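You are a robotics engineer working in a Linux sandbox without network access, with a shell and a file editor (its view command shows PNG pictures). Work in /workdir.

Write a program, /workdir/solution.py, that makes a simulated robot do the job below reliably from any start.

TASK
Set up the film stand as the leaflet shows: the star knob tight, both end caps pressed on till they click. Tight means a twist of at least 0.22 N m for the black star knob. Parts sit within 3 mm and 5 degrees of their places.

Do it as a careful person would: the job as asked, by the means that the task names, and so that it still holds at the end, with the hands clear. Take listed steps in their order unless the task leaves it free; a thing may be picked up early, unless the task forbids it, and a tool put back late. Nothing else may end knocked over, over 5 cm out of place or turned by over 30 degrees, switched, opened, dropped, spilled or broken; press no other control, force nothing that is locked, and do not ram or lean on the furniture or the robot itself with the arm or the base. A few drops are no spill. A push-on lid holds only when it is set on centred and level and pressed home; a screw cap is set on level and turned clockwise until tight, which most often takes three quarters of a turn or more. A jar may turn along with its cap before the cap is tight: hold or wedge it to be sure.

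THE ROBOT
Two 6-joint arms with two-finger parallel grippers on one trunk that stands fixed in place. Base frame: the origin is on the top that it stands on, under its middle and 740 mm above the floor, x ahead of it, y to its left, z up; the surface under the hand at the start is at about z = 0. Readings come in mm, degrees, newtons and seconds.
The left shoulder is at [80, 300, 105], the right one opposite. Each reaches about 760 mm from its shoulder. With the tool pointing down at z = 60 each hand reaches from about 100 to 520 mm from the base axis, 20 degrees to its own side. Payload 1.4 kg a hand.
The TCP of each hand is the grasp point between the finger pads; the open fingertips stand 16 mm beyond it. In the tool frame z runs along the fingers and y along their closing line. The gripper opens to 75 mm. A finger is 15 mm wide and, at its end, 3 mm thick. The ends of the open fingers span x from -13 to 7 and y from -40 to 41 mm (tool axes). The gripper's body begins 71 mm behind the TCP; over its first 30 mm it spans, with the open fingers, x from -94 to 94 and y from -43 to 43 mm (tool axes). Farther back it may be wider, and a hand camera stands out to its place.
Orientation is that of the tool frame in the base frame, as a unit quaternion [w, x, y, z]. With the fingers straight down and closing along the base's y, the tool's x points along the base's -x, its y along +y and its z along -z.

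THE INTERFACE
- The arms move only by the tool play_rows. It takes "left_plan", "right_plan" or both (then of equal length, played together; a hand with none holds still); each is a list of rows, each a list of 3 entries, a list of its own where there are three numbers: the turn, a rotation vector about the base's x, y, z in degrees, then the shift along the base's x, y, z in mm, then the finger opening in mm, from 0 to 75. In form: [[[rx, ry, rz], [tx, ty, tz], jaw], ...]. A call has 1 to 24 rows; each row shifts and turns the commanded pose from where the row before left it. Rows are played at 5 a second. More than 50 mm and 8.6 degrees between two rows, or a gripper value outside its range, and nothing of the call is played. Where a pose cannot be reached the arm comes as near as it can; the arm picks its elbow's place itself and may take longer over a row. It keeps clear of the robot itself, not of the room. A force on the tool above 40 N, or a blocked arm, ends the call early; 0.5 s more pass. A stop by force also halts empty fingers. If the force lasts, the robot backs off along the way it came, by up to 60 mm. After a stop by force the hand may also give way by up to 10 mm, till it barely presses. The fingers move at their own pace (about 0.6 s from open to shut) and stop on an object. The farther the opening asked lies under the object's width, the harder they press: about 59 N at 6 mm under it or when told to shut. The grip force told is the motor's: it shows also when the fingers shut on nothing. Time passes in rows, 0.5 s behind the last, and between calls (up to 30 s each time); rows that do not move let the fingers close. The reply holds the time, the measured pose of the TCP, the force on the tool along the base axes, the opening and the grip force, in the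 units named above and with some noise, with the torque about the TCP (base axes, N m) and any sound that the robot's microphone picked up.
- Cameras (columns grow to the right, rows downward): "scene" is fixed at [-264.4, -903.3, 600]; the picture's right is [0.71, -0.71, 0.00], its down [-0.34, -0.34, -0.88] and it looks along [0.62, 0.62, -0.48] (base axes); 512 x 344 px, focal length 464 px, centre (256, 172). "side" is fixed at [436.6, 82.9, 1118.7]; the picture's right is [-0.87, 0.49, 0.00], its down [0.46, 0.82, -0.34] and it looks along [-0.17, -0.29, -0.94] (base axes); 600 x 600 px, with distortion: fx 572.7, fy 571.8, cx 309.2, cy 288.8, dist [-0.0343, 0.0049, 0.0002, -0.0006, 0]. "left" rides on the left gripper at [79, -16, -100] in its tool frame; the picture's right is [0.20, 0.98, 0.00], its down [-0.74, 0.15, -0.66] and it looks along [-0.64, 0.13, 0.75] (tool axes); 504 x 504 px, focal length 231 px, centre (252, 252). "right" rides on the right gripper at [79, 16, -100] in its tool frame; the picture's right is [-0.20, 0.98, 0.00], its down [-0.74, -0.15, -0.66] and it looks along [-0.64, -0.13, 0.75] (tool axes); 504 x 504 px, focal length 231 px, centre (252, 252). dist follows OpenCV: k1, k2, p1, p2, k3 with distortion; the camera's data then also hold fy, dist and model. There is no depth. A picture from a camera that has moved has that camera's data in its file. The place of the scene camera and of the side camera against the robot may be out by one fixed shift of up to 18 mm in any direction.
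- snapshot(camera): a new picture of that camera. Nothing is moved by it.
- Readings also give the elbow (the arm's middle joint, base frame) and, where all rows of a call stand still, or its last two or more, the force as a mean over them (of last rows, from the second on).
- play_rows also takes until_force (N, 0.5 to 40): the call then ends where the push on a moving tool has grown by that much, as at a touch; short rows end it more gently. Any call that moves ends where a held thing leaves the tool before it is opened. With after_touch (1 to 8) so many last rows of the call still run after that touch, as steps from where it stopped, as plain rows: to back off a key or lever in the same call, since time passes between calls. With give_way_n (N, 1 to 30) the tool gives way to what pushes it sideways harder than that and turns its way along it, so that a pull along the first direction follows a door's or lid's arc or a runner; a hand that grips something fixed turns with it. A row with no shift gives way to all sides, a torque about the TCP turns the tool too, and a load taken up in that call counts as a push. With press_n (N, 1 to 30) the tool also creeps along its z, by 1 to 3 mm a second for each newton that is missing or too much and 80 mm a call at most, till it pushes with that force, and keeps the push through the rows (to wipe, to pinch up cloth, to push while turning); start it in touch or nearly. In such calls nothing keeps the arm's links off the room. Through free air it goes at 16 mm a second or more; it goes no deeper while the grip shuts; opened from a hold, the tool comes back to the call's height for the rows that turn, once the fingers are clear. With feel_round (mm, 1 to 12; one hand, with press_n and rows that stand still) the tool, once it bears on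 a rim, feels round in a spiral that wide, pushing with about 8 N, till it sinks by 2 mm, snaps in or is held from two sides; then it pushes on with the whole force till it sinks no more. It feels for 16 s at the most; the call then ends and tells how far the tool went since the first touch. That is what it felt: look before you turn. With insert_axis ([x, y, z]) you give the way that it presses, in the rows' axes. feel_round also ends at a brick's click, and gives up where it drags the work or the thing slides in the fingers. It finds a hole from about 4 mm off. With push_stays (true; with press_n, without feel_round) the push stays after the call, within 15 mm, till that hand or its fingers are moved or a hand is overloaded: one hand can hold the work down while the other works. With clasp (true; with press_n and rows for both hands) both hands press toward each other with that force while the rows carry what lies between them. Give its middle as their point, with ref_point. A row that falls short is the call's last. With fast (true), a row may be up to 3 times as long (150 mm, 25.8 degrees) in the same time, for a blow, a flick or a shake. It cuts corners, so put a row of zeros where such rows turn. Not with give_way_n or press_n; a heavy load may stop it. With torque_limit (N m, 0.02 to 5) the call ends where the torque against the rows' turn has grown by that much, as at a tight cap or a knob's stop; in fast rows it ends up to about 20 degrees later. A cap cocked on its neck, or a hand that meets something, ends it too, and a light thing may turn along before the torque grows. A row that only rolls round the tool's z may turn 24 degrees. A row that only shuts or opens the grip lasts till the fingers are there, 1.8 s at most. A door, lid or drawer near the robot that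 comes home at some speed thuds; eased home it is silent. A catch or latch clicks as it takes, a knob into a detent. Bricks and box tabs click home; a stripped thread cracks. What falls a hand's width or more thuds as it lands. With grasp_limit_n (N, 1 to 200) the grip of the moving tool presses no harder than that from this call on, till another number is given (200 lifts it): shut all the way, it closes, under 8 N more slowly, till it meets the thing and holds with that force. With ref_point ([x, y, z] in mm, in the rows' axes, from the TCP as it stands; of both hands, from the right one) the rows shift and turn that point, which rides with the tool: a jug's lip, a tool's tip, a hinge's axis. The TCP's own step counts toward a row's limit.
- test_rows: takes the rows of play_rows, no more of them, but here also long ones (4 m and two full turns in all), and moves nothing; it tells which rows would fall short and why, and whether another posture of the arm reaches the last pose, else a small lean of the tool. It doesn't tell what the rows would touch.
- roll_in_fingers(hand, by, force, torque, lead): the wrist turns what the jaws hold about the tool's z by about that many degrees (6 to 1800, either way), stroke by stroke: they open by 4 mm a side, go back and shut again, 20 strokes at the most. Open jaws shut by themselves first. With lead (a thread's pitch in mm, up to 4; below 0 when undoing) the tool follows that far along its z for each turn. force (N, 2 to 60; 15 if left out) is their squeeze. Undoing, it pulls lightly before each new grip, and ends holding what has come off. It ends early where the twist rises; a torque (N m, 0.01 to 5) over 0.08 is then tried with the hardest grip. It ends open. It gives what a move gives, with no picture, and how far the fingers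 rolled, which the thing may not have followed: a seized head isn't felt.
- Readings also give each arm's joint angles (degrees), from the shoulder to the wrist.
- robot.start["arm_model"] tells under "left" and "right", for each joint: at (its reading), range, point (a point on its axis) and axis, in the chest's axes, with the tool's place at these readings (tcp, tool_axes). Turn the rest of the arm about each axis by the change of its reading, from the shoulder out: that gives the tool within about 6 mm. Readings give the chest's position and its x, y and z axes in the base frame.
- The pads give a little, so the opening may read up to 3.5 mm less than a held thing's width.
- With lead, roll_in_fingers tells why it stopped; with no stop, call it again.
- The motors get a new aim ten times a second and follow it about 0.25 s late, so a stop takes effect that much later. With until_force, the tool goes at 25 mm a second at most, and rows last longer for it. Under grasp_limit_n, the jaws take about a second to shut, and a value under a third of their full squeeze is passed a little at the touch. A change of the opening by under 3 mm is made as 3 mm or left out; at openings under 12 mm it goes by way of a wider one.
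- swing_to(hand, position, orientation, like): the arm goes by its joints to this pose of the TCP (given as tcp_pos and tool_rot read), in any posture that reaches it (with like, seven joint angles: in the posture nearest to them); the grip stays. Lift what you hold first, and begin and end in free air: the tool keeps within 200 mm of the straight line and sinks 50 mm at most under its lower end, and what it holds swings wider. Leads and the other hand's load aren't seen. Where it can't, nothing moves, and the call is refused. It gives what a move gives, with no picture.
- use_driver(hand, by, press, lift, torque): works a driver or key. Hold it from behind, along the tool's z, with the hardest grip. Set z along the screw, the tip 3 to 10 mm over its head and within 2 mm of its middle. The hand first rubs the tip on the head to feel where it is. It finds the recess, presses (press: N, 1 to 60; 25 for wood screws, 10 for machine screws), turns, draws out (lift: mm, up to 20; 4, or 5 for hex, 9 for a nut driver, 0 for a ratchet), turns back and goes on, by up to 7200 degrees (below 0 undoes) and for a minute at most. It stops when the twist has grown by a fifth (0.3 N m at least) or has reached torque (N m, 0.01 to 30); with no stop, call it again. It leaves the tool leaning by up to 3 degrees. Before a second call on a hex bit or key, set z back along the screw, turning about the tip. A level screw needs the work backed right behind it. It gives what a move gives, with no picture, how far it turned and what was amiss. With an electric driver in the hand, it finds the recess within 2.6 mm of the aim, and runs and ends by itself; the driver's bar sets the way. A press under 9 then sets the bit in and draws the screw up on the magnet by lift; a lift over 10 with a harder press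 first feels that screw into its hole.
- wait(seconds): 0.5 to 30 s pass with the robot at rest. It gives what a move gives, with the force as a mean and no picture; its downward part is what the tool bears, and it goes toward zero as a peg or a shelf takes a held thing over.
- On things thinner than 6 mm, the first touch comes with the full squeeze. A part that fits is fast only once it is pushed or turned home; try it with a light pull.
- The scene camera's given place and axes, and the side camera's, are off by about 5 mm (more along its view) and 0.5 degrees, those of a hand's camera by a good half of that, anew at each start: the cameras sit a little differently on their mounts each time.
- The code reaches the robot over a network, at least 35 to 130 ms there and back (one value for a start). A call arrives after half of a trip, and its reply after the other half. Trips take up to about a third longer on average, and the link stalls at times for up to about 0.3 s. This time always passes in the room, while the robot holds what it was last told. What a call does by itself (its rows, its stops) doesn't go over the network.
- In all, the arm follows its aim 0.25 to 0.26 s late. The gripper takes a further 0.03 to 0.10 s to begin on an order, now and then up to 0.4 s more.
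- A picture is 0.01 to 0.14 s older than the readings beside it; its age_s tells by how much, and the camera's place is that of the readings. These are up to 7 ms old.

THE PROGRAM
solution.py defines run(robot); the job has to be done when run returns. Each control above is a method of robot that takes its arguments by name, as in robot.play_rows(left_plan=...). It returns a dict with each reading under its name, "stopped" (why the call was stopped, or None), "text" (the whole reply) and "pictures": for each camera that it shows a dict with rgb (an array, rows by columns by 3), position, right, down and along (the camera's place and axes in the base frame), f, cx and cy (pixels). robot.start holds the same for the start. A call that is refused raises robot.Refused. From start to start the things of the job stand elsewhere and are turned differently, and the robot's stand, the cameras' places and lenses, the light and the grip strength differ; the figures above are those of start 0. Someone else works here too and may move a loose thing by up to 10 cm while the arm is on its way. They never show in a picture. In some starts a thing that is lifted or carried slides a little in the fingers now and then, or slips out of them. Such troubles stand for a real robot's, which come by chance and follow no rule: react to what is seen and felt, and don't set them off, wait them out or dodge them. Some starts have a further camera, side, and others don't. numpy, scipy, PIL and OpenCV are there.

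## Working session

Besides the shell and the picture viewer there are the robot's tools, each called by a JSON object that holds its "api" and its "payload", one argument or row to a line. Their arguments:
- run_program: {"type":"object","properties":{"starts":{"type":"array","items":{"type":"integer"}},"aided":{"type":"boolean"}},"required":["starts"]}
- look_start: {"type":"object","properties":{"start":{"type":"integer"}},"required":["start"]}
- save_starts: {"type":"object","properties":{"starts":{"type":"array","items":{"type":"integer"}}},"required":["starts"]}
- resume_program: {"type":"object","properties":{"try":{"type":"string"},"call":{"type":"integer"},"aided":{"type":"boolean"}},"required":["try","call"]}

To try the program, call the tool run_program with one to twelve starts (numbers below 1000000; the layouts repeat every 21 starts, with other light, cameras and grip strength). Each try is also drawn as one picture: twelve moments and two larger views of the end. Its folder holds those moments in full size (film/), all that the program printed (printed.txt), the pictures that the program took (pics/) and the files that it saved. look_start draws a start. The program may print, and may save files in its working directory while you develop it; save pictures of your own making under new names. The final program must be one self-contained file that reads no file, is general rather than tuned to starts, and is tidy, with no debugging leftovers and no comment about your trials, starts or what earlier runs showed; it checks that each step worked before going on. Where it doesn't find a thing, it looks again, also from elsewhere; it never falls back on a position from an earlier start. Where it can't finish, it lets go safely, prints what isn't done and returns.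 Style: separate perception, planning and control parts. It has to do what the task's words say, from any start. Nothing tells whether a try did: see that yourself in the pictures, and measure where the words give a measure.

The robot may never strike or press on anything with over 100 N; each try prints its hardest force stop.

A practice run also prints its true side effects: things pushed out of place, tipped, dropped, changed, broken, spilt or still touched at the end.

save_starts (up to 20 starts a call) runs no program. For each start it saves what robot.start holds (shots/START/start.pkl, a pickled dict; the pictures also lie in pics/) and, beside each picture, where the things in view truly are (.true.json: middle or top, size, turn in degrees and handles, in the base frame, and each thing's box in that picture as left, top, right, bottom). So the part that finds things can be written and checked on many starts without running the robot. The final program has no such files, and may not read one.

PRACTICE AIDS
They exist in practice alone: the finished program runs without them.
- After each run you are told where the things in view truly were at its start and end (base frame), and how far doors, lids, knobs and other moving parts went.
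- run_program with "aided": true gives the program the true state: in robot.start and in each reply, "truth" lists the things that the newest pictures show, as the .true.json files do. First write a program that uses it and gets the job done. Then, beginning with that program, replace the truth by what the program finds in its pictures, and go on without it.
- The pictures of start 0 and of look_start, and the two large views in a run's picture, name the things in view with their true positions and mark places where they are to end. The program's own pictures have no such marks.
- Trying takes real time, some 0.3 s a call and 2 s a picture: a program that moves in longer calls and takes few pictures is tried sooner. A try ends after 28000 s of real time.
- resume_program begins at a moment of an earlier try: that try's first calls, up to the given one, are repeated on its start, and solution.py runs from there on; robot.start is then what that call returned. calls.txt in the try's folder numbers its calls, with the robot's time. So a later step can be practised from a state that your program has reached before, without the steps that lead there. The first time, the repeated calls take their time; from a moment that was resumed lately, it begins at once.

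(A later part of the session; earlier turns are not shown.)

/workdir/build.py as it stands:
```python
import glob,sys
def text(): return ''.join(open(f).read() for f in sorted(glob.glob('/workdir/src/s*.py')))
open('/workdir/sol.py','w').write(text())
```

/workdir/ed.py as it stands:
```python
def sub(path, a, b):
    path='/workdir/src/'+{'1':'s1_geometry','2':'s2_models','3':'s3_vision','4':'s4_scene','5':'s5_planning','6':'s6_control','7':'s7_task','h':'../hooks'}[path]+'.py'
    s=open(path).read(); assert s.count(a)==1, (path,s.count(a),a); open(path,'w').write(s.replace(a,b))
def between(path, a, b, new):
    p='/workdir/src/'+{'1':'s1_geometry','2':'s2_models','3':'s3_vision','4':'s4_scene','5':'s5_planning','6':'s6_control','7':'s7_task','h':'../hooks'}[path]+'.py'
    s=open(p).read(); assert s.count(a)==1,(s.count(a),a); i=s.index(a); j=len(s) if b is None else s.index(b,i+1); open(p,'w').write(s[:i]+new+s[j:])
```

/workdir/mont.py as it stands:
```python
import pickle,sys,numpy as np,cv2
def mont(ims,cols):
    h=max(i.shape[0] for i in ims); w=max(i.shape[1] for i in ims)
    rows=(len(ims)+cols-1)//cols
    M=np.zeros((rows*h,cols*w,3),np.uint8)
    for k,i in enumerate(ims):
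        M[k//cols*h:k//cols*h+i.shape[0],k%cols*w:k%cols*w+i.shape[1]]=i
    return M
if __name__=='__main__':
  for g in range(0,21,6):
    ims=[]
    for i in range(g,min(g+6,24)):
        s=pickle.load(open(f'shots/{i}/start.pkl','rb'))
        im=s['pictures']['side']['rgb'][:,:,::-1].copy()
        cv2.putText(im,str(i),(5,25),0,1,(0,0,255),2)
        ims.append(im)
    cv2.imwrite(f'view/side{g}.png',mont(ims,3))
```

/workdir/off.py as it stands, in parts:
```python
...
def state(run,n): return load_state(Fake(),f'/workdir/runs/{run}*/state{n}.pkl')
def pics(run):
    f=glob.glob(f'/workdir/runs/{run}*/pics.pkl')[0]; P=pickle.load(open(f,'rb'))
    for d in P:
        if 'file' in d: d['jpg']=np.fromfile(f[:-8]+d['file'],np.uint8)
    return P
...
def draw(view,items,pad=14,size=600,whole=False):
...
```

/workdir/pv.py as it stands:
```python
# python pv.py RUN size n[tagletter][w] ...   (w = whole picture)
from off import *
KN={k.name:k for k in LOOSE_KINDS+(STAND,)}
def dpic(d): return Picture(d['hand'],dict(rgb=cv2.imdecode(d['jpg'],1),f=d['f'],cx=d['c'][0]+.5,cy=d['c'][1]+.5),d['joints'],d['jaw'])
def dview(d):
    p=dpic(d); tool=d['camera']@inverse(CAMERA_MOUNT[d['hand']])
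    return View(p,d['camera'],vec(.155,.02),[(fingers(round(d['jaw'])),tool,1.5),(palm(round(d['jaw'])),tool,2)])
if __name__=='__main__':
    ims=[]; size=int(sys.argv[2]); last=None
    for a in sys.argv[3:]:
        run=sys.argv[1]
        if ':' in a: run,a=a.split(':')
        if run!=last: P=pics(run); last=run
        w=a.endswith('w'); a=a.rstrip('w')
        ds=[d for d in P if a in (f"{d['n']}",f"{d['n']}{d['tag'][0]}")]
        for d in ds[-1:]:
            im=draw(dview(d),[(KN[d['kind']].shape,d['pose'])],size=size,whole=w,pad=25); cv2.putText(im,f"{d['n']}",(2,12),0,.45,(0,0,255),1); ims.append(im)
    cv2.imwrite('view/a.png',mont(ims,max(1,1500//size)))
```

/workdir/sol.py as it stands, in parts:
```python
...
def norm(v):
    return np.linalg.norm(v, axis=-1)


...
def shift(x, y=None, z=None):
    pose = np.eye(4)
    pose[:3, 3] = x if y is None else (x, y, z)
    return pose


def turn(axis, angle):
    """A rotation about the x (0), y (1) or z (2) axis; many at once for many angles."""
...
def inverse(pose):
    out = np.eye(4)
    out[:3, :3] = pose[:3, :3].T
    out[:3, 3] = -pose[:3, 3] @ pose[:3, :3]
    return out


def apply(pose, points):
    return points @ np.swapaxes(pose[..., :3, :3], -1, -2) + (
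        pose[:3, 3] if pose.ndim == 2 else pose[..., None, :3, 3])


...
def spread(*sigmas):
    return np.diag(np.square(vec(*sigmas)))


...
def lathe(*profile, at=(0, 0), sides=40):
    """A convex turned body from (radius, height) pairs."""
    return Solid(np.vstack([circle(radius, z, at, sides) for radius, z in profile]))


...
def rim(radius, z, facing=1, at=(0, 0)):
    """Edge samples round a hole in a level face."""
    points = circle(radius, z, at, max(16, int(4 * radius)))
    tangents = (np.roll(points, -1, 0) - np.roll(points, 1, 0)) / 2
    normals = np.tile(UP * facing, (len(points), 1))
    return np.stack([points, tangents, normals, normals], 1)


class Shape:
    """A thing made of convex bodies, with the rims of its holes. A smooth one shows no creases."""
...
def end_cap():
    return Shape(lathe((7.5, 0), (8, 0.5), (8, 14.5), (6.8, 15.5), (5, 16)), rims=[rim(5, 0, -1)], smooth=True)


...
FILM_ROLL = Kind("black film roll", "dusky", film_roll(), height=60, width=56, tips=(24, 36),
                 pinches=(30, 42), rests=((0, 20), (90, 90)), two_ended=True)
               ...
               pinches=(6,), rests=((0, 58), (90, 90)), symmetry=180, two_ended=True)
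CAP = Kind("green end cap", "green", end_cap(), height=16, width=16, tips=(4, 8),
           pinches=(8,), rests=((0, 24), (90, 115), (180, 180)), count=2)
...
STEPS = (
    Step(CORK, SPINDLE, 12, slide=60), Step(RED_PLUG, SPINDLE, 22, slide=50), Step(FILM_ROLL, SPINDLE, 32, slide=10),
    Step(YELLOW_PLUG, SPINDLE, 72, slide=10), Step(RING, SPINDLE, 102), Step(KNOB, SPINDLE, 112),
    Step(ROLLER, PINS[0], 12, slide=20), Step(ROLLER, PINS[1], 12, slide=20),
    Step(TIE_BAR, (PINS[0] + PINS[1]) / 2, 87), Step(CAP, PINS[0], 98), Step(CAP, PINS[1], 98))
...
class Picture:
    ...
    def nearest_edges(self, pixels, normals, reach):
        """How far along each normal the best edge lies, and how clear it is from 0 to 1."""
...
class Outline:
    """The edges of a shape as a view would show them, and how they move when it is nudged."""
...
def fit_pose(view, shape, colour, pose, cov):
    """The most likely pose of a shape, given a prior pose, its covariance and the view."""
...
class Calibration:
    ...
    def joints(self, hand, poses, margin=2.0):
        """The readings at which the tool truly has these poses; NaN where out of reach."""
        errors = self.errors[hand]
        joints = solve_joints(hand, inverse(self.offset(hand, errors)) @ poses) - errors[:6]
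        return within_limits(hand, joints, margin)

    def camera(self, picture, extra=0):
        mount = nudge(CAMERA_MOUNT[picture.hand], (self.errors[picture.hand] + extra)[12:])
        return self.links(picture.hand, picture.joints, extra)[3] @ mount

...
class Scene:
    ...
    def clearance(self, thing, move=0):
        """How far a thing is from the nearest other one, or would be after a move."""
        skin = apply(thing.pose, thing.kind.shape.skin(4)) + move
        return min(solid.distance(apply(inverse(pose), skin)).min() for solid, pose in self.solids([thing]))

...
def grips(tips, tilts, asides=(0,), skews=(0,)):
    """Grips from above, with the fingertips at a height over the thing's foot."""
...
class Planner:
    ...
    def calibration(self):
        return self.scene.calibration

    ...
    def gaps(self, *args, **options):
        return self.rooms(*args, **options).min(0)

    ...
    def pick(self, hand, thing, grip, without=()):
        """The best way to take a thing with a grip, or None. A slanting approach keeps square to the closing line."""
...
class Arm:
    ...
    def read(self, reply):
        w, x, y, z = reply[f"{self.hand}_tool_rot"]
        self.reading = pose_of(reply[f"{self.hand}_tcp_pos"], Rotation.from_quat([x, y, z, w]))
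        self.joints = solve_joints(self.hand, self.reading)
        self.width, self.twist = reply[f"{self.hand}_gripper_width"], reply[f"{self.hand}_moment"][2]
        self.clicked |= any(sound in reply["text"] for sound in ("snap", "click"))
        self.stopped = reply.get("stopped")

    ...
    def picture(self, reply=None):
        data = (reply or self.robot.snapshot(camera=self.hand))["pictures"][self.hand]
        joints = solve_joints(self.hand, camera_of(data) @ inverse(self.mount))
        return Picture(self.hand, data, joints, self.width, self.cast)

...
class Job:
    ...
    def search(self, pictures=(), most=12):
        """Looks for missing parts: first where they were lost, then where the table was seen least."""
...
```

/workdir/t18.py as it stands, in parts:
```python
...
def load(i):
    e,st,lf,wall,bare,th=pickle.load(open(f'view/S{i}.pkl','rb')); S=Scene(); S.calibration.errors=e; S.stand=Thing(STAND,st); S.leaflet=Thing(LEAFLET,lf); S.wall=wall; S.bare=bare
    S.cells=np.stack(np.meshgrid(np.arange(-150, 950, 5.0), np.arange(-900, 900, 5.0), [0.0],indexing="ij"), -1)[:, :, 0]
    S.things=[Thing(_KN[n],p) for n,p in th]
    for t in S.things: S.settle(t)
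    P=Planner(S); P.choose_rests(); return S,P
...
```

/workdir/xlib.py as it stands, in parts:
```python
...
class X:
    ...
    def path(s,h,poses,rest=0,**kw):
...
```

```bash
cd /workdir; for s in 502 511; do echo == $s; awk '/fitted tie/{f=1} f' runs/060_start$s/log.txt | grep -E "PLAN|sunk|press_n|SETBACK|fitted|until_force': 8|film stand|load.*at \[ *-?[12][0-9]\.[0-9]+ +-[237][0-9]" | sed -e "s/stopped in row \([0-9]*\).*/STOP \1/" -e "s/{'until_force': 8}/uf/" -e 's/green end cap/cap/' | cut -c1-150 | head -75; done
```

```text
== 502
[416 760s] STATE fitted tie bar
[416 760s] PLAN cap [232.01 134.89   0.  ] left tilt 8 cost 2.3 lift 21/21 back 0 skew 0 from 0deg/tool 8
[429 779s] load cap s1.00 sh0.40 shift [-1.7  0.7 -0.4  0.1  0.4  0. ] at [-20.92 -28.79 119.37]
[429 779s] obs film stand s0.89 sh0.52 [399.8 161.3   0.1] [400.4 162.    0.1]
[429 779s] load cap s1.00 sh0.38 shift [-0.4  0.3  0.6  0.  -0.   0. ] at [-20.42 -28.36 118.78]
[431 780s] load cap s1.00 sh0.38 shift [-0.2  0.1  0.3  0.   0.   0. ] at [-22.71 -30.23 114.41]
[431 780s] obs film stand s0.84 sh0.51 [399.7 160.6   0.4] [400.2 161.9   0.1]
[431 780s] load cap s1.00 sh0.35 shift [-0.1  0.1  0.1  0.   0.   0. ] at [-22.65 -30.04 114.26]
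[434 784s] ODD l 7 [ -0.4   0.2 -11.5] uf [358.2, 150.0, 125.3] F [-2.7, 0.9, -0.2] M [0.01, 0.01, -0.05] w 14.6 ["STOP 7
[434 784s] sunk 3.4 [-0.69 -0.6 ]
[438 789s] ODD l 7 [  0.6  -0.4 -11.2] uf [363.0, 150.1, 123.0] F [-1.3, 0.8, -0.3] M [-0.02, -0.03, -0.02] w 14.6 ["STOP 6
[438 789s] sunk 3.2 [1.99 0.43]
[440 790s] load cap s1.00 sh0.36 shift [-0.1  0.   0.1  0.  -0.3 -0. ] at [-19.78 -30.09 113.22]
[440 790s] obs film stand s0.85 sh0.52 [400.3 162.2   0.1] [400.3 161.9   0.1]
[440 790s] load cap s1.00 sh0.37 shift [-0.1  0.   0.1  0.  -0.3 -0. ] at [-19.69 -30.07 113.17]
[443 794s] ODD l 7 [  0.5   0.2 -10.7] uf [359.0, 152.2, 124.7] F [-1.9, 0.5, -0.8] M [0.02, 0.04, 0.01] w 14.6 ["STOP 7
[443 794s] sunk 3.9 [-0.79  0.38]
[444 811s] ODD l 8 [0 0 0] {'press_n': 5, 'feel_round': 5} [356.8, 142.2, 123.5] F [1.7, 1.5, 8.4] M [0.19, -0.03, -0.05] w 14.6 ['the left tool went 
[444 811s] sunk 5.0 [0. 0.]
[445 812s] ODD l 3 [ 0.   0.  -4.8] uf [356.6, 144.6, 124.4] F [-4.4, 1.9, 1.0] M [0.04, 0.0, -0.03] w 14.6 ["STOP 3
[446 814s]    l 8 [0 0 0] {'press_n': 12} [356.3, 145.0, 123.2] F [0.9, -1.4, 14.9] M [0.1, -0.03, 0.01] w 14.6 []
[447 816s]    l 8 [0 0 0] {'press_n': 17} [356.3, 145.2, 122.9] F [0.6, -1.8, 17.0] M [0.08, -0.06, 0.0] w 14.6 []
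[448 819s]    l 8 [0 0 0] {'press_n': 22} [356.1, 144.7, 122.2] F [0.4, 0.2, 21.7] M [0.1, -0.04, 0.0] w 14.6 []
[448 819s] SETBACK the cap does not click
[450 821s] load cap s1.00 sh0.38 shift [-0.3  0.2  0.3  0.   0.1  0. ] at [-16.67 -35.65 131.3 ]
[454 827s]    l 4 [ 0.8  0.4 -8.7] uf [223.1, 56.3, 21.2] F [-0.7, 0.7, 1.5] M [0.01, 0.08, -0.04] w 14.6 []
[461 844s] PLAN cap [227.61  63.37   0.  ] left tilt 8 cost 2.3 lift 21/21 back 0 skew 0 from 0deg/tool 8
[473 863s] load cap s1.00 sh0.38 shift [-2.   0.9  0.1  0.1  0.6  0.1] at [-17.62 -28.96 117.6 ]
[473 863s] obs film stand s0.87 sh0.52 [399.8 161.4   0.3] [400.2 162.    0.2]
[473 863s] load cap s1.00 sh0.37 shift [-0.7  0.5  1.   0.1  0.4  0. ] at [-16.9  -28.29 116.72]
[475 864s] load cap s1.00 sh0.38 shift [-0.1  0.   0.3  0.  -0.2  0. ] at [-22.03 -31.12 114.73]
[475 864s] obs film stand s0.88 sh0.52 [400.  161.6   0.3] [400.2 162.    0.2]
[475 864s] load cap s1.00 sh0.37 shift [-0.1  0.   0.1  0.  -0.2  0. ] at [-21.91 -31.04 114.62]
[478 868s] ODD l 7 [  0.6   0.  -10. ] uf [358.7, 151.9, 125.5] F [-2.2, 0.2, 0.2] M [-0.03, 0.03, 0.01] w 14.6 ["STOP 7
[478 868s] sunk 3.9 [0.62 0.04]
[482 873s] ODD l 7 [  1.1  -0.6 -10.2] uf [359.9, 151.4, 125.1] F [-3.5, 2.1, -1.4] M [0.0, -0.04, 0.02] w 14.6 ["STOP 6
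[482 873s] sunk 1.8 [-0.32  0.45]
[484 874s] load cap s1.00 sh0.37 shift [-0.1  0.   0.1  0.  -0.2  0. ] at [-16.68 -29.31 112.46]
[484 874s] obs film stand s0.86 sh0.53 [399.9 161.7   0.2] [400.2 162.    0.2]
[484 874s] load cap s1.00 sh0.35 shift [ 0.   0.  -0.   0.  -0.1  0. ] at [-16.73 -29.25 112.48]
[487 878s] ODD l 7 [  1.7  -0.3 -10.9] uf [357.5, 152.4, 125.4] F [-0.8, 0.2, 2.4] M [0.0, -0.03, -0.02] w 14.6 ["STOP 7
[487 878s] sunk 4.0 [-0.55  0.63]
[488 895s] ODD l 8 [0 0 0] {'press_n': 5, 'feel_round': 5} [355.4, 147.6, 124.5] F [3.0, -1.2, 5.8] M [0.04, -0.09, -0.01] w 14.6 ['the left tool went
[488 895s] sunk 4.9 [0. 0.]
[489 896s] ODD l 3 [ 0.   0.  -5.1] uf [356.1, 148.0, 124.9] F [-0.9, 0.3, 2.6] M [0.0, -0.02, 0.01] w 14.6 ["STOP 3
[490 898s]    l 8 [0 0 0] {'press_n': 12} [355.6, 148.2, 123.9] F [0.8, -0.4, 10.7] M [0.0, -0.07, 0.0] w 14.6 []
[491 900s]    l 8 [0 0 0] {'press_n': 17} [355.5, 148.2, 123.2] F [0.2, 0.3, 17.6] M [0.01, -0.09, 0.02] w 14.6 []
[492 903s]    l 8 [0 0 0] {'press_n': 22} [355.4, 148.4, 122.7] F [-0.2, 0.6, 22.3] M [-0.02, -0.15, 0.01] w 14.6 []
[492 903s] SETBACK the cap does not click
[494 905s] load cap s1.00 sh0.37 shift [-0.3  0.   0.3  0.   0.1  0. ] at [-19.01 -33.78 132.12]
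[498 911s]    l 4 [  0.8  -0.7 -11. ] uf [221.1, 56.4, 21.2] F [0.3, -0.1, 0.8] M [0.02, 0.0, 0.0] w 14.6 []
[505 928s] PLAN cap [231.64  62.78   0.  ] left tilt 8 cost 2.3 lift 21/21 back 0 skew 0 from 0deg/tool 8
[517 948s] load cap s1.00 sh0.38 shift [-2.4  0.9  0.   0.1  0.6  0.1] at [-18.76 -28.22 117.8 ]
[517 948s] obs film stand s0.86 sh0.52 [399.7 161.8   0.2] [400.1 162.    0.3]
[517 948s] load cap s1.00 sh0.38 shift [-0.8  0.4  1.1  0.1  0.3  0. ] at [-17.89 -27.58 116.82]
[519 949s] load cap s1.00 sh0.35 shift [-0.1 -0.   0.3 -0.  -0.1 -0. ] at [-20.86 -30.14 113.66]
[519 949s] obs film stand s0.85 sh0.52 [399.7 161.1   0.4] [400.1 162.    0.3]
[519 949s] load cap s1.00 sh0.33 shift [-0.   0.   0.   0.  -0.1  0. ] at [-20.83 -30.06 113.6 ]
[522 953s] ODD l 7 [  0.4   0.6 -11.8] uf [357.0, 152.5, 125.0] F [-1.8, 1.0, -1.0] M [-0.02, 0.01, 0.0] w 14.6 ["STOP 7
[522 953s] sunk 4.2 [-0.35  0.59]
[526 957s]    l 6 [ 0.6 -0.3 -9.1] uf [361.2, 150.4, 121.1] F [0.1, 0.2, 1.5] M [-0.02, 0.05, -0.02] w 14.6 []
[526 957s] sunk 5.6 [ 1.77 -0.58]
[527 958s]    l 3 [-1.8  0.6 -4.4] uf [361.4, 150.6, 115.8] F [-1.3, 0.7, 0.0] M [-0.01, -0.01, 0.05] w 14.6 []
[528 961s] ODD l 8 [0 0 0] {'press_n': 12} [361.7, 150.6, 113.8] F [2.9, -1.1, 12.6] M [0.14, 0.09, -0.01] w 14.6 ['heard: snap']
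[528 961s] sunk 13.0 [ 2.3  -0.36]
[531 964s] STATE fitted cap
[531 964s] PLAN cap [138.69  78.45   0.  ] left tilt 8 cost 2.3 lift 21/21 back 0 skew 0 from 0deg/tool 8
[543 979s] load cap s1.00 sh0.37 shift [-2.2  0.7  0.   0.1  0.6  0. ] at [ 20.98 -73.12 118.87]
[543 979s] obs film stand s0.96 sh0.53 [399.2 161.9   0.5] [400.  162.    0.3]
[543 979s] load cap s1.00 sh0.37 shift [-0.7  0.5  0.9  0.1  0.3  0. ] at [ 21.8  -72.35 118.  ]
[545 981s] load cap s1.00 sh0.35 shift [-0.1  0.1  0.3  0.  -0.1  0. ] at [ 16.99 -77.12 113.2 ]
[545 981s] obs film stand s0.74 sh0.54 [399.6 161.6   0.4] [400.  162.    0.3]
[545 981s] load cap s0.94 sh0.35 shift [-0.1  0.1  0.2  0.  -0.2  0. ] at [ 17.15 -76.98 113.04]
[548 984s] ODD l 7 [  0.2   0.7 -11.7] uf [352.6, 91.6, 125.7] F [-3.4, 2.8, -1.8] M [0.0, 0.03, 0.02] w 14.8 ["STOP 6
[548 984s] sunk 3.4 [-0.07 -0.41]
== 511
[371 679s] STATE fitted tie bar
[371 679s] PLAN cap [306.54 326.02   0.  ] left tilt 8 cost 2.3 lift 21/21 back 0 skew 0 from 0deg/tool 8
[383 697s] load cap s0.96 sh0.46 shift [-0.9  1.   0.2  0.1  0.1  0.1] at [-21.23 -29.27 118.6 ]
[383 697s] obs film stand s0.76 sh0.50 [364.9 197.1  -0. ] [364.3 196.7   0.1]
[383 697s] load cap s0.95 sh0.43 shift [-0.6  0.4  0.8  0.   0.1  0. ] at [-20.8  -28.67 117.94]
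[385 698s] load cap s1.00 sh0.43 shift [-0.5  0.1  0.7 -0.  -0.1  0. ] at [-19.91 -30.02 114.01]
[385 698s] obs film stand s0.74 sh0.50 [364.5 195.8   0.2] [364.3 196.6   0.1]
[385 698s] load cap s1.00 sh0.41 shift [-0.2  0.1  0.3  0.  -0.   0. ] at [-19.74 -29.81 113.7 ]
[388 702s] ODD l 7 [ -0.3  -1.  -11.1] uf [324.7, 183.8, 127.1] F [-1.4, 0.5, -0.2] M [-0.01, -0.02, -0.02] w 14.8 ["STOP 7
[388 702s] sunk 5.1 [ 0.1  -0.61]
[389 704s] ODD l 3 [-0.1  0.6 -4.9] uf [324.9, 184.3, 127.1] F [-1.8, 0.5, 0.0] M [-0.03, -0.01, -0.04] w 14.8 ["STOP 3
[390 706s]    l 8 [0 0 0] {'press_n': 12} [324.8, 184.5, 125.6] F [0.2, -0.2, 14.8] M [0.05, -0.05, 0.03] w 14.8 []
[391 708s]    l 8 [0 0 0] {'press_n': 17} [324.8, 184.6, 125.4] F [0.4, 0.6, 17.7] M [0.08, -0.04, -0.01] w 14.8 []
[392 710s]    l 8 [0 0 0] {'press_n': 22} [324.4, 184.5, 124.9] F [-0.6, 0.4, 22.3] M [0.07, -0.05, 0.0] w 14.8 []
[392 710s] SETBACK the cap does not click
[394 713s] load cap s1.00 sh0.41 shift [-0.4  0.   0.5  0.   0.2  0. ] at [-18.61 -30.74 133.07]
[398 720s]    l 4 [  0.1   0.9 -10.8] uf [365.8, 32.0, 24.8] F [0.4, -1.7, 0.5] M [-0.03, 0.05, 0.03] w 14.8 []
[406 742s] PLAN cap [363.37  38.47   0.  ] left tilt 16 cost 2.7 lift 21/21 back 0 skew 0 from 0deg/tool 16
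[418 762s] load cap s1.00 sh0.40 shift [-1.   1.   0.4  0.1  0.6  0.1] at [-20.22 -29.48 122.37]
[418 762s] obs film stand s0.84 sh0.49 [365.  196.5   0.3] [364.3 196.6   0.2]
[418 762s] load cap s1.00 sh0.42 shift [-0.7  0.4  1.   0.   0.4  0. ] at [-19.56 -28.73 121.52]
[420 763s] load cap s1.00 sh0.41 shift [-0.5  0.1  0.8  0.   0.1  0. ] at [-21.66 -30.23 114.88]
[420 763s] obs film stand s0.82 sh0.48 [364.8 195.7   0.4] [364.3 196.6   0.2]
[420 763s] load cap s1.00 sh0.41 shift [-0.3  0.1  0.3  0.  -0.   0. ] at [-21.43 -29.96 114.57]
[423 768s] ODD l 7 [ -0.2   0.  -10.6] uf [321.5, 184.5, 126.5] F [-0.6, -0.1, 2.7] M [-0.01, -0.01, 0.01] w 14.8 ["STOP 7
[423 768s] sunk 5.6 [-0.91 -0.17]
[424 769s] ODD l 3 [ 0.9  0.1 -4.5] uf [321.9, 184.9, 126.5] F [0.0, -0.3, 3.0] M [0.04, 0.03, 0.0] w 14.8 ["STOP 3
[425 771s]    l 8 [0 0 0] {'press_n': 12} [322.0, 184.8, 125.0] F [-2.9, 1.5, 12.7] M [0.05, 0.0, 0.01] w 14.8 []
[426 773s]    l 8 [0 0 0] {'press_n': 17} [323.2, 184.3, 124.6] F [-3.5, 1.7, 18.2] M [0.08, -0.03, 0.01] w 14.8 []
[427 775s]    l 8 [0 0 0] {'press_n': 22} [323.9, 184.2, 122.3] F [-2.6, 1.0, 22.1] M [0.13, -0.01, -0.02] w 14.8 []
[427 775s] SETBACK the cap does not click
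[429 778s] load cap s1.00 sh0.45 shift [-0.2  0.1  0.3  0.   0.1  0. ] at [-19.75 -31.01 130.23]
[433 784s]    l 4 [ -0.1  -0.7 -11.3] uf [360.8, 35.7, 23.1] F [-0.9, -1.1, 1.2] M [0.0, -0.02, 0.03] w 14.8 []
[441 805s] PLAN cap [362.83  41.77   0.  ] left tilt 16 cost 2.7 lift 21/21 back 0 skew 0 from 0deg/tool 16
[453 826s] load cap s1.00 sh0.44 shift [-1.8  0.9  0.5  0.1  0.7  0.1] at [-17.15 -27.48 119.63]
[453 826s] obs film stand s0.82 sh0.49 [364.7 196.5   0.3] [364.2 196.6   0.3]
[453 826s] load cap s1.00 sh0.39 shift [-0.7  0.4  1.   0.   0.3  0. ] at [-16.5  -26.76 118.86]
[455 828s] load cap s0.95 sh0.39 shift [-0.3  0.   0.5 -0.   0.   0. ] at [-22.37 -31.17 114.79]
[455 828s] obs film stand s0.82 sh0.49 [364.4 195.9   0.4] [364.2 196.6   0.3]
[455 828s] load cap s0.95 sh0.39 shift [-0.2  0.   0.2 -0.  -0.   0. ] at [-22.22 -31.03 114.62]
[458 832s] ODD l 7 [ -0.5  -0.1 -12. ] uf [321.6, 185.7, 127.1] F [-1.2, -0.3, 1.8] M [0.05, -0.03, 0.01] w 14.8 ["STOP 7
[458 832s] sunk 5.1 [0.46 0.14]
[459 833s] ODD l 3 [-0.5 -0.2 -5. ] uf [321.6, 185.5, 127.1] F [-1.9, 1.4, 0.3] M [-0.02, -0.05, 0.0] w 14.8 ["STOP 3
[460 836s]    l 8 [0 0 0] {'press_n': 12} [322.0, 185.4, 125.7] F [-3.1, 0.6, 12.9] M [0.04, 0.01, -0.01] w 14.8 []
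[461 838s]    l 8 [0 0 0] {'press_n': 17} [322.8, 184.7, 124.8] F [-3.8, 1.3, 17.0] M [0.05, -0.02, 0.01] w 14.8 []
[462 840s] ODD l 8 [0 0 0] {'press_n': 22} [325.7, 185.7, 113.9] F [-1.8, 1.6, 22.7] M [0.11, 0.08, 0.01] w 14.8 ['heard: snap']
[462 840s] sunk 18.4 [4.64 0.24]
[465 842s] STATE fitted cap
[465 842s] PLAN cap [263.97 243.26   0.  ] left tilt 8 cost 2.9 lift 21/21 back 0 skew 0 from 0deg/tool 8
[475 858s] load cap s1.00 sh0.48 shift [-0.3  1.2  1.4  0.1 -0.   0.1] at [-10.03 -77.56 170.65]
[477 860s] load cap s1.00 sh0.50 shift [ 0.3  1.   0.5  0.1 -0.5  0.1] at [ 17.84 -76.07 119.04]
[477 860s] obs film stand s0.96 sh0.53 [363.9 196.1   0.4] [364.1 196.5   0.3]
[477 860s] load cap s1.00 sh0.48 shift [-0.6  0.2  0.7  0.  -0.4  0. ] at [ 18.47 -75.74 118.36]
[479 861s] load cap s1.00 sh0.48 shift [-0.2  0.   0.2  0.  -0.5 -0. ] at [ 20.23 -77.41 115.71]
[479 861s] obs film stand s0.97 sh0.53 [363.8 195.8   0.4] [364.1 196.4   0.3]
[479 861s] load cap s1.00 sh0.49 shift [-0.1  0.   0.1  0.  -0.4 -0. ] at [ 20.35 -77.3  115.64]
[482 865s] ODD l 8 [ -0.5   0.1 -12. ] uf [322.0, 123.0, 127.3] F [-0.8, -0.6, 1.2] M [0.01, 0.0, 0.0] w 14.8 ["STOP 8
[482 865s] sunk 4.6 [0.15 0.07]
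[483 866s] ODD l 3 [-0.2 -0.1 -5.4] uf [321.8, 123.2, 127.4] F [-2.2, 1.4, -0.3] M [-0.01, -0.06, 0.03] w 14.8 ["STOP 3
[484 868s]    l 8 [0 0 0] {'press_n': 12} [321.1, 123.5, 126.2] F [1.0, -1.5, 14.8] M [0.04, -0.04, 0.02] w 14.8 []
[485 870s]    l 8 [0 0 0] {'press_n': 17} [321.2, 123.6, 125.8] F [0.8, -0.7, 18.7] M [0.07, -0.04, -0.01] w 14.8 []
[486 873s]    l 8 [0 0 0] {'press_n': 22} [321.5, 123.4, 125.1] F [-0.9, 0.5, 20.6] M [0.07, -0.05, -0.02] w 14.8 []
[486 873s] SETBACK the cap does not click
[488 875s] load cap s1.00 sh0.49 shift [-0.4  0.1  0.4  0.   0.1  0. ] at [ 19.27 -76.44 133.19]
[492 883s]    l 4 [-0.8  0.5 -9.6] uf [367.8, 34.4, 23.4] F [0.5, -0.9, -0.3] M [0.01, 0.02, -0.05] w 14.8 []
[500 904s] PLAN cap [365.47  38.7    0.  ] left tilt 16 cost 2.7 lift 21/21 back 0 skew 0 from 0deg/tool 16
[512 923s] load cap s1.00 sh0.41 shift [-0.8  1.1  0.8  0.1  0.7  0.1] at [ 20.45 -74.29 120.61]
[512 923s] obs film stand s0.67 sh0.44 [364.4 195.8   0.4] [364.  196.4   0.4]
[512 923s] load cap s1.00 sh0.43 shift [-0.6  0.3  1.   0.   0.4  0. ] at [ 21.18 -73.78 119.81]
[514 925s] load cap s1.00 sh0.48 shift [-0.3  0.   0.5  0.  -0.   0. ] at [ 19.95 -75.34 115.55]
[514 925s] obs film stand s0.74 sh0.45 [364.4 195.6   0.4] [364.  196.4   0.4]
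[514 925s] load cap s1.00 sh0.47 shift [-0.2  0.1  0.2  0.  -0.   0. ] at [ 20.13 -75.22 115.36]
[517 928s]    l 7 [ -0.4   0.2 -10.7] uf [316.7, 126.7, 127.9] F [-2.6, 1.6, 2.9] M [-0.02, -0.04, 0.02] w 14.8 []
[517 928s] sunk 5.9 [-0.22  0.68]
[518 930s] ODD l 3 [ 0.2 -0.7 -4.1] uf [316.7, 126.2, 128.3] F [-0.8, 0.4, 2.2] M [0.02, 0.03, 0.06] w 14.8 ["STOP 3
```

```bash
cd /workdir; cat > t69.py <<'EOF'
import re,glob,collections,numpy as np
np.set_printoptions(suppress=True,precision=1,linewidth=200)
R=collections.defaultdict(list)
for f in sorted(glob.glob('runs/05[178]*/log.txt')+glob.glob('runs/04[56]*/log.txt')+glob.glob('runs/06*/log.txt')):
    cur=None
    for l in open(f):
        m=re.search(r"\] PLAN (.*?) \[.*\] (left|right)",l)
        if m:
            cur=None if 'PARK' in l or 'from 0deg' not in l else dict(run=f[5:17],kind=m[1],hand=m[2],z=np.nan,drift=np.zeros(3),sunk=[],stop=[],snap=np.nan,n=0)
            if cur: R[m[1]].append(cur)
            continue
        if not cur: continue
        m=re.search(r"obs "+cur['kind']+r" s.*\] \[(.*?)\]",l)
        if m: cur['z']=float(m[1].split()[2])
        m=re.search(r"load .* shift \[(.*?)\] at \[(.*?)\]",l)
        if m and cur['n']>=0:
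            if not cur['sunk']: cur.setdefault('S',[]).append(np.array(m[1].split(),float)[:3])
        if "'until_force': 8" in l: last='stopped' in l
        if 'snap' in l: cur['sn']=1
        m=re.search(r"\] sunk (\S+) \[(.*?)\]",l)
        if m:
            if cur.pop('sn',0): cur['snap']=float(m[1])
            else: cur['sunk'].append(float(m[1])); cur['stop'].append(last)
        if 'SETBACK' in l or 'STATE fitted' in l: cur=None
for k,v in R.items():
    v=[c for c in v if c['sunk']]
    for c in v: c['drift']=np.sum(c['S'][-4:],0)
    first=np.array([c['sunk'][0] for c in v]); st=np.array([c['stop'][0] for c in v])
    print(k,len(v),'z',np.nanpercentile([c['z'] for c in v],[5,50,95]),'drift x',np.percentile([c['drift'][0] for c in v],[5,50,95]),'z',np.percentile([c['drift'][2] for c in v],[5,50,95]),'stopped first',st.sum(),np.sort(first[st]) if 'knob' not in k else '', 'free',np.percentile(first[~st],[0,5,50,100]) if (~st).any() else '')
v=[c for c in R['green end cap'] if c['sunk']]
A=np.array([(c['z'],c['drift'][2],c['snap']) for c in v if np.isfinite(c['snap']) and np.isfinite(c['z'])])
print('snap',np.percentile(A[:,2],[0,5,25,50,75,95,100])); print(np.linalg.lstsq(np.c_[A[:,:2],np.ones(len(A))],A[:,2],rcond=None)[0], np.corrcoef(A.T).round(2))
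EOF
python t69.py
```

```text
cork brake disc 60 z [-0.7 -0.1  0.9] drift x [-2.5 -0.8  0.4] z [-0.7  0.2  1.1] stopped first 2 [0.  0.5] free [5.6 6.8 7.8 9.8]
red core plug 60 z [-0.3  0.3  1.4] drift x [-2.2 -0.8  0.2] z [-1.   0.   0.7] stopped first 0 [] free [6.  6.3 7.7 9.8]
black film roll 59 z [-1.4 -0.8  0.2] drift x [-2.4 -0.9  0.2] z [-1.2  0.   0.8] stopped first 0 [] free [ 6.3  6.8  8.  10.3]
yellow core plug 59 z [-0.8 -0.1  0.6] drift x [-3.  -1.   0.2] z [-1.4  0.2  1.7] stopped first 1 [1.3] free [ 5.4  6.3  8.1 10.9]
steel pressure ring 59 z [-1.2  0.   1.4] drift x [-1.6 -0.4  1.2] z [-2.   0.   1.3] stopped first 3 [-3.2 -3.1  1.2] free [ 5.1  6.2  8.1 10.5]
black star knob 58 z [-1.  -0.2  1.3] drift x [-4.3 -1.1  0.8] z [-0.9  0.4  3. ] stopped first 57  free [5.7 5.7 5.7 5.7]
white guide roller 116 z [-0.5  0.1 11.6] drift x [-2.3 -0.6  0.7] z [-1.4 -0.1  2.6] stopped first 6 [-2.4 -1.9 -0.9  0.1  0.8  3.1] free [ 5.8  6.4  8.1 10.1]
tie bar 58 z [-1.   0.3  1. ] drift x [-2.4 -0.6  1.1] z [-0.9  0.3  1.4] stopped first 11 [-1.2 -0.4 -0.2 -0.2 -0.1 -0.   0.2  0.5  0.7  0.8  1.1] free [5.2 6.5 8.  9.8]
green end cap 124 z [-2.8 -1.9 -0.9] drift x [-2.7 -1.4 -0.1] z [-0.2  0.7  2. ] stopped first 61 [1.1 1.5 1.7 2.  2.2 2.2 2.2 2.2 2.4 2.4 2.5 2.5 2.5 2.6 2.7 2.7 2.8 2.8 2.9 2.9 2.9 3.  3.  3.  3.  3.  3.1 3.2 3.2 3.3 3.3 3.3 3.3 3.4 3.4 3.4 3.5 3.6 3.7 3.7 3.8 3.8 3.9 3.9 4.  4.  4.1 4.1 4.2
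 4.2 4.2 4.4 4.5 4.6 4.6 4.6 4.8 5.1 5.1 5.1 5.6] free [2.5 5.5 7.5 9.4]
snap [10.8 11.3 12.3 13.4 14.  15.2 18.4]
[-0.5  0.2 12.3] [[ 1.  -0.3 -0.2]
 [-0.3  1.   0.1]
 [-0.2  0.1  1. ]]
```

```bash
cd /workdir; grep -h "seat 0 green end cap s" runs/05[178]*/log.txt runs/060*/log.txt | python -c "
import sys,re,numpy as np
v=np.array([re.search(r'n\d+ \[(.*)\]',l)[1].split() for l in sys.stdin if float(re.search(r' s(\d\.\d+)',l)[1])>.7],float); print(len(v),np.percentile(v,[5,50,95],axis=0).round(1))"
cat > t70.py <<'EOF'
from off import *
from pv import dpic,dview
import os
ims=[]
for run in ['058_start413','058_start417','060_start511','057_start405','060_start502']:
    P=[d for d in pics(run) if d['kind']=='green end cap']
    o=[d for d in P if d['tag']=='obs'][-1]; l=[d for d in P if d['tag']=='load'][-1]
    for d in (o,l):
        v=dview(d); ims.append(draw(v,[(CAP.shape,d['pose'])],size=300,pad=8))
cv2.imwrite('view/a.png',mont(ims[::2]+ims[1::2],5))
EOF
python -W ignore t70.py
```

```text
78 [[ 0.3 -1.5 -3.3]
 [ 1.  -0.2 -2.8]
 [ 1.9  1.  -0.9]]
```

View /workdir/view/a.png

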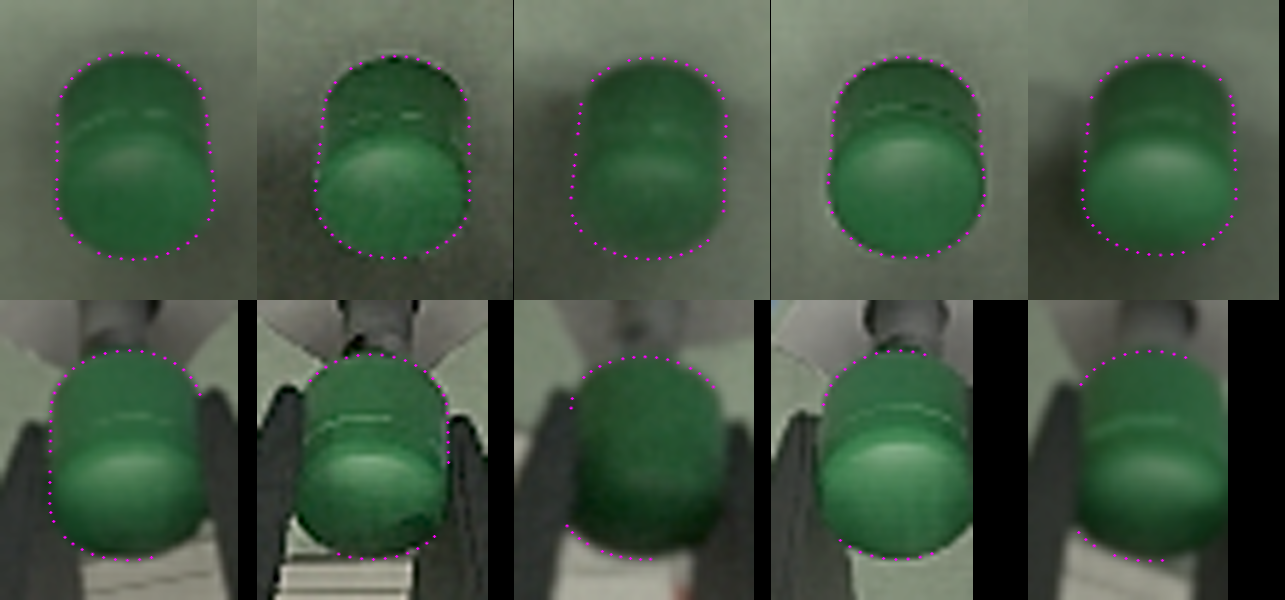

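```bash
cd /workdir; cat > t71.py <<'EOF'
from off import *
import os,re
from pv import dpic,dview
data=[]
for run in sorted(os.path.basename(d) for d in glob.glob('runs/05[178]*')+glob.glob('runs/060*')):
    P=pickle.load(open(f'runs/{run}/pics.pkl','rb')); seen=set()
    for d in P:
        if d['kind']!='green end cap' or d['n'] in seen: continue
        if d['tag']=='check' and os.path.exists(f'runs/{run}/state{d["n"]}.pkl'):
            st=pickle.load(open(f'runs/{run}/state{d["n"]}.pkl','rb')); stand=st['T'][0][1]
            pose=min((stand@s.pose for s in STEPS[-2:]),key=lambda p:norm(p[:3,3]-d['pose'][:3,3])); tag='seat'
        elif d['tag']=='obs' and d['pose'][2,2]>.999 and d['pose'][2,3]<3:
            pose=d['pose'].copy(); e=d['camera'][:3,3]; pose[:3,3]=e+(pose[:3,3]-e)*(0-e[2])/(pose[2,3]-e[2]); tag='obs'
        else: continue
        seen.add(d['n']); d['jpg']=np.fromfile(f'runs/{run}/'+d['file'],np.uint8); data.append((run,tag,d,pose))
pickle.dump(data,open('/tmp/caps.pkl','wb')); print(len(data))
EOF
python -W ignore t71.py; cat > t72.py <<'EOF'
from off import *
from pv import dpic,dview
data=pickle.load(open('/tmp/caps.pkl','rb'))
V=[(run,tag,dview(d),pose) for run,tag,d,pose in data[::2]]
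def test(shape,resid=False):
    Z={'seat':[],'obs':[]}; R=[]
    for run,tag,v,pose in V:
        f=fit_pose(v,shape,'green',pose,spread(3,3,4,.3,.3,.1))
        if f.support>.7: Z[tag].append(f.pose[2,3]-pose[2,3])
        if resid:
            f=fit_pose(v,shape,'green',pose,spread(2,2,.01,.1,.1,.1)); o=Outline(v,shape,f.pose)
            if len(o.pixels)<15: continue
            off,cl=v.picture.nearest_edges(o.pixels,o.normals,1.5); mm=norm(o.points-v.camera[:3,3])/v.picture.focal
            R+=[(z,a,tag=='seat') for z,a,c in zip(apply(inverse(f.pose),o.points)[:,2],off*mm,cl) if c>.5]
    print({k:(len(z),np.percentile(z,[5,50,95]).round(1)) for k,z in Z.items()})
    if resid:
        R=np.array(R)
        for lo,hi in ((-1,.3),(.3,.6),(.6,5),(5,10),(10,14.4),(14.4,15),(15,15.7),(15.7,17)):
            print(lo,hi,[(k.sum(),np.median(R[k,1]).round(2)) for k in ((R[:,0]>=lo)&(R[:,0]<hi)&(R[:,2]==s) for s in (0,1))])
def cap(*profile): return Shape(lathe(*profile),rims=[rim(5,0,-1)],smooth=True)
if __name__=='__main__': test(CAP.shape,True)
EOF
python -W ignore t72.py | sed 's/np.int64//g; s/np.float64//g'
```

```text
263
{'seat': (40, array([-5.4, -3.7, -2.8])), 'obs': (92, array([-5.3, -3.3, -1.3]))}
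-1 0.3 [((61), (-0.15)), ((8), (-0.21))]
0.3 0.6 [((1325), (-0.34)), ((637), (-0.36))]
0.6 5 [((343), (-0.36)), ((174), (-0.39))]
5 10 [((354), (-0.37)), ((186), (-0.4))]
10 14.4 [((367), (-0.25)), ((178), (-0.25))]
14.4 15 [((1497), (-0.37)), ((727), (-0.4))]
15 15.7 [((72), (-0.2)), ((16), (-0.29))]
15.7 17 [((0), (nan)), ((0), (nan))]
```

```bash
cd /workdir; cat > t73.py <<'EOF'
from t72 import *
test(cap((7.2,0.2),(7.65,0.7),(7.65,14.3),(6.5,15.2),(5,15.7)),True)
test(cap((7.3,0.2),(7.7,0.7),(7.7,14.2),(6.6,15.2),(5,15.7)))
test(cap((7.2,0.25),(7.62,0.75),(7.62,14.3),(6.5,15.2),(5,15.7)))
EOF
python -W ignore t73.py | sed 's/np.int64//g; s/np.float64//g'
```

```text
{'seat': (40, array([-1.7,  0.2,  1.3])), 'obs': (92, array([-1.3,  0.6,  2. ]))}
-1 0.3 [((73), (0.16)), ((14), (-0.09))]
0.3 0.6 [((5), (0.23)), ((0), (nan))]
0.6 5 [((1551), (0.04)), ((777), (0.01))]
5 10 [((355), (-0.02)), ((172), (-0.05))]
10 14.4 [((1820), (0.06)), ((880), (0.02))]
14.4 15 [((9), (0.31)), ((3), (0.17))]
15 15.7 [((50), (0.27)), ((7), (0.13))]
15.7 17 [((3), (1.33)), ((0), (nan))]
{'seat': (40, array([-2. ,  0.1,  1.2])), 'obs': (92, array([-1.5,  0.5,  1.8]))}
{'seat': (40, array([-1.5,  0.5,  1.6])), 'obs': (92, array([-1. ,  0.9,  2.5]))}
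```

```bash
cd /workdir; cat > /tmp/e.py <<'EOF'
from ed import *
sub('2','''    return Shape(lathe((7.5, 0), (8, 0.5), (8, 14.5), (6.8, 15.5), (5, 16)), rims=[rim(5, 0, -1)], smooth=True)''','''    profile = ((7.3, 0.2), (7.68, 0.7), (7.68, 14.3), (6.6, 15.2), (5, 15.7))
    return Shape(lathe(*profile), rims=[rim(5, 0.2, -1)], smooth=True)''')
EOF
python /tmp/e.py; python build.py; grep "STATE fitted red" runs/060_start509/log.txt; cat > t74.py <<'EOF'
from off import *
import time,re
n=int(re.search(r"\[(\d+) \d+s\] STATE fitted red",open('runs/060_start509/log.txt').read())[1])
J,_=state('060_start509',n); S=J.scene; P=J.planner.tighter
t=[t for t in S.things if t.kind is FILM_ROLL][0]; t.pose=shift(638,140,0)
print(apply(inverse(S.leaflet.pose),t.place),S.clearance(t))
if __name__=='__main__':
  for tips in (36,46):
    for tilt in range(0,69,4):
        g=next(grips(tips,(tilt,))); poses=t.pose@turn(2,np.arange(0,360,5))@g.pose
        j=S.calibration.joints('left',poses); ok=np.isfinite(j).all(1)
        if ok.any():
            gp=P.gaps('left',j[ok],73,without=[t],close=True); k=gp.argmax()
            print(tips,tilt,ok.sum(),gp.max().round(1),np.arange(0,360,5)[ok][k],j[ok][k].round(),P.pick('left',t,g) is not None)
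EOF
python -W ignore t74.py
```

```text
[108 175s] STATE fitted red core plug
[-257.83   33.09   -0.08] 20.23632934534413
36 40 11 -19.7 320 [-12.  60.  37.  50. -17. -20.] False
36 44 15 -16.4 315 [-10.  56.  46.  43. -23. -24.] False
36 48 18 -16.5 315 [-10.  52.  57.  33. -25. -23.] False
36 52 20 -14.8 295 [ -6.  64.  33.  53. -42. -44.] False
36 56 21 -11.9 295 [ -5.  60.  45.  43. -45. -42.] False
36 60 23 -8.5 290 [ -4.  63.  40.  46. -52. -47.] False
36 64 23 -8.8 290 [ -3.  60.  48.  37. -55. -44.] False
36 68 25 -19.8 285 [ -2.  66.  39.  43. -62. -49.] False
46 40 9 -24.1 325 [-12.  59.  38.  49. -14. -16.] False
46 44 15 -16.4 315 [-10.  57.  43.  45. -23. -24.] False
46 48 17 -16.5 315 [-10.  52.  55.  35. -25. -23.] False
46 52 19 -15.9 300 [ -7.  58.  44.  45. -38. -38.] False
46 56 21 -11.9 295 [ -5.  60.  42.  45. -45. -42.] False
46 60 23 -7.3 290 [ -4.  63.  37.  48. -52. -47.] False
46 64 23 -8.3 290 [ -3.  60.  47.  39. -55. -44.] False
46 68 25 -9.8 285 [ -2.  66.  37.  46. -62. -49.] False
```

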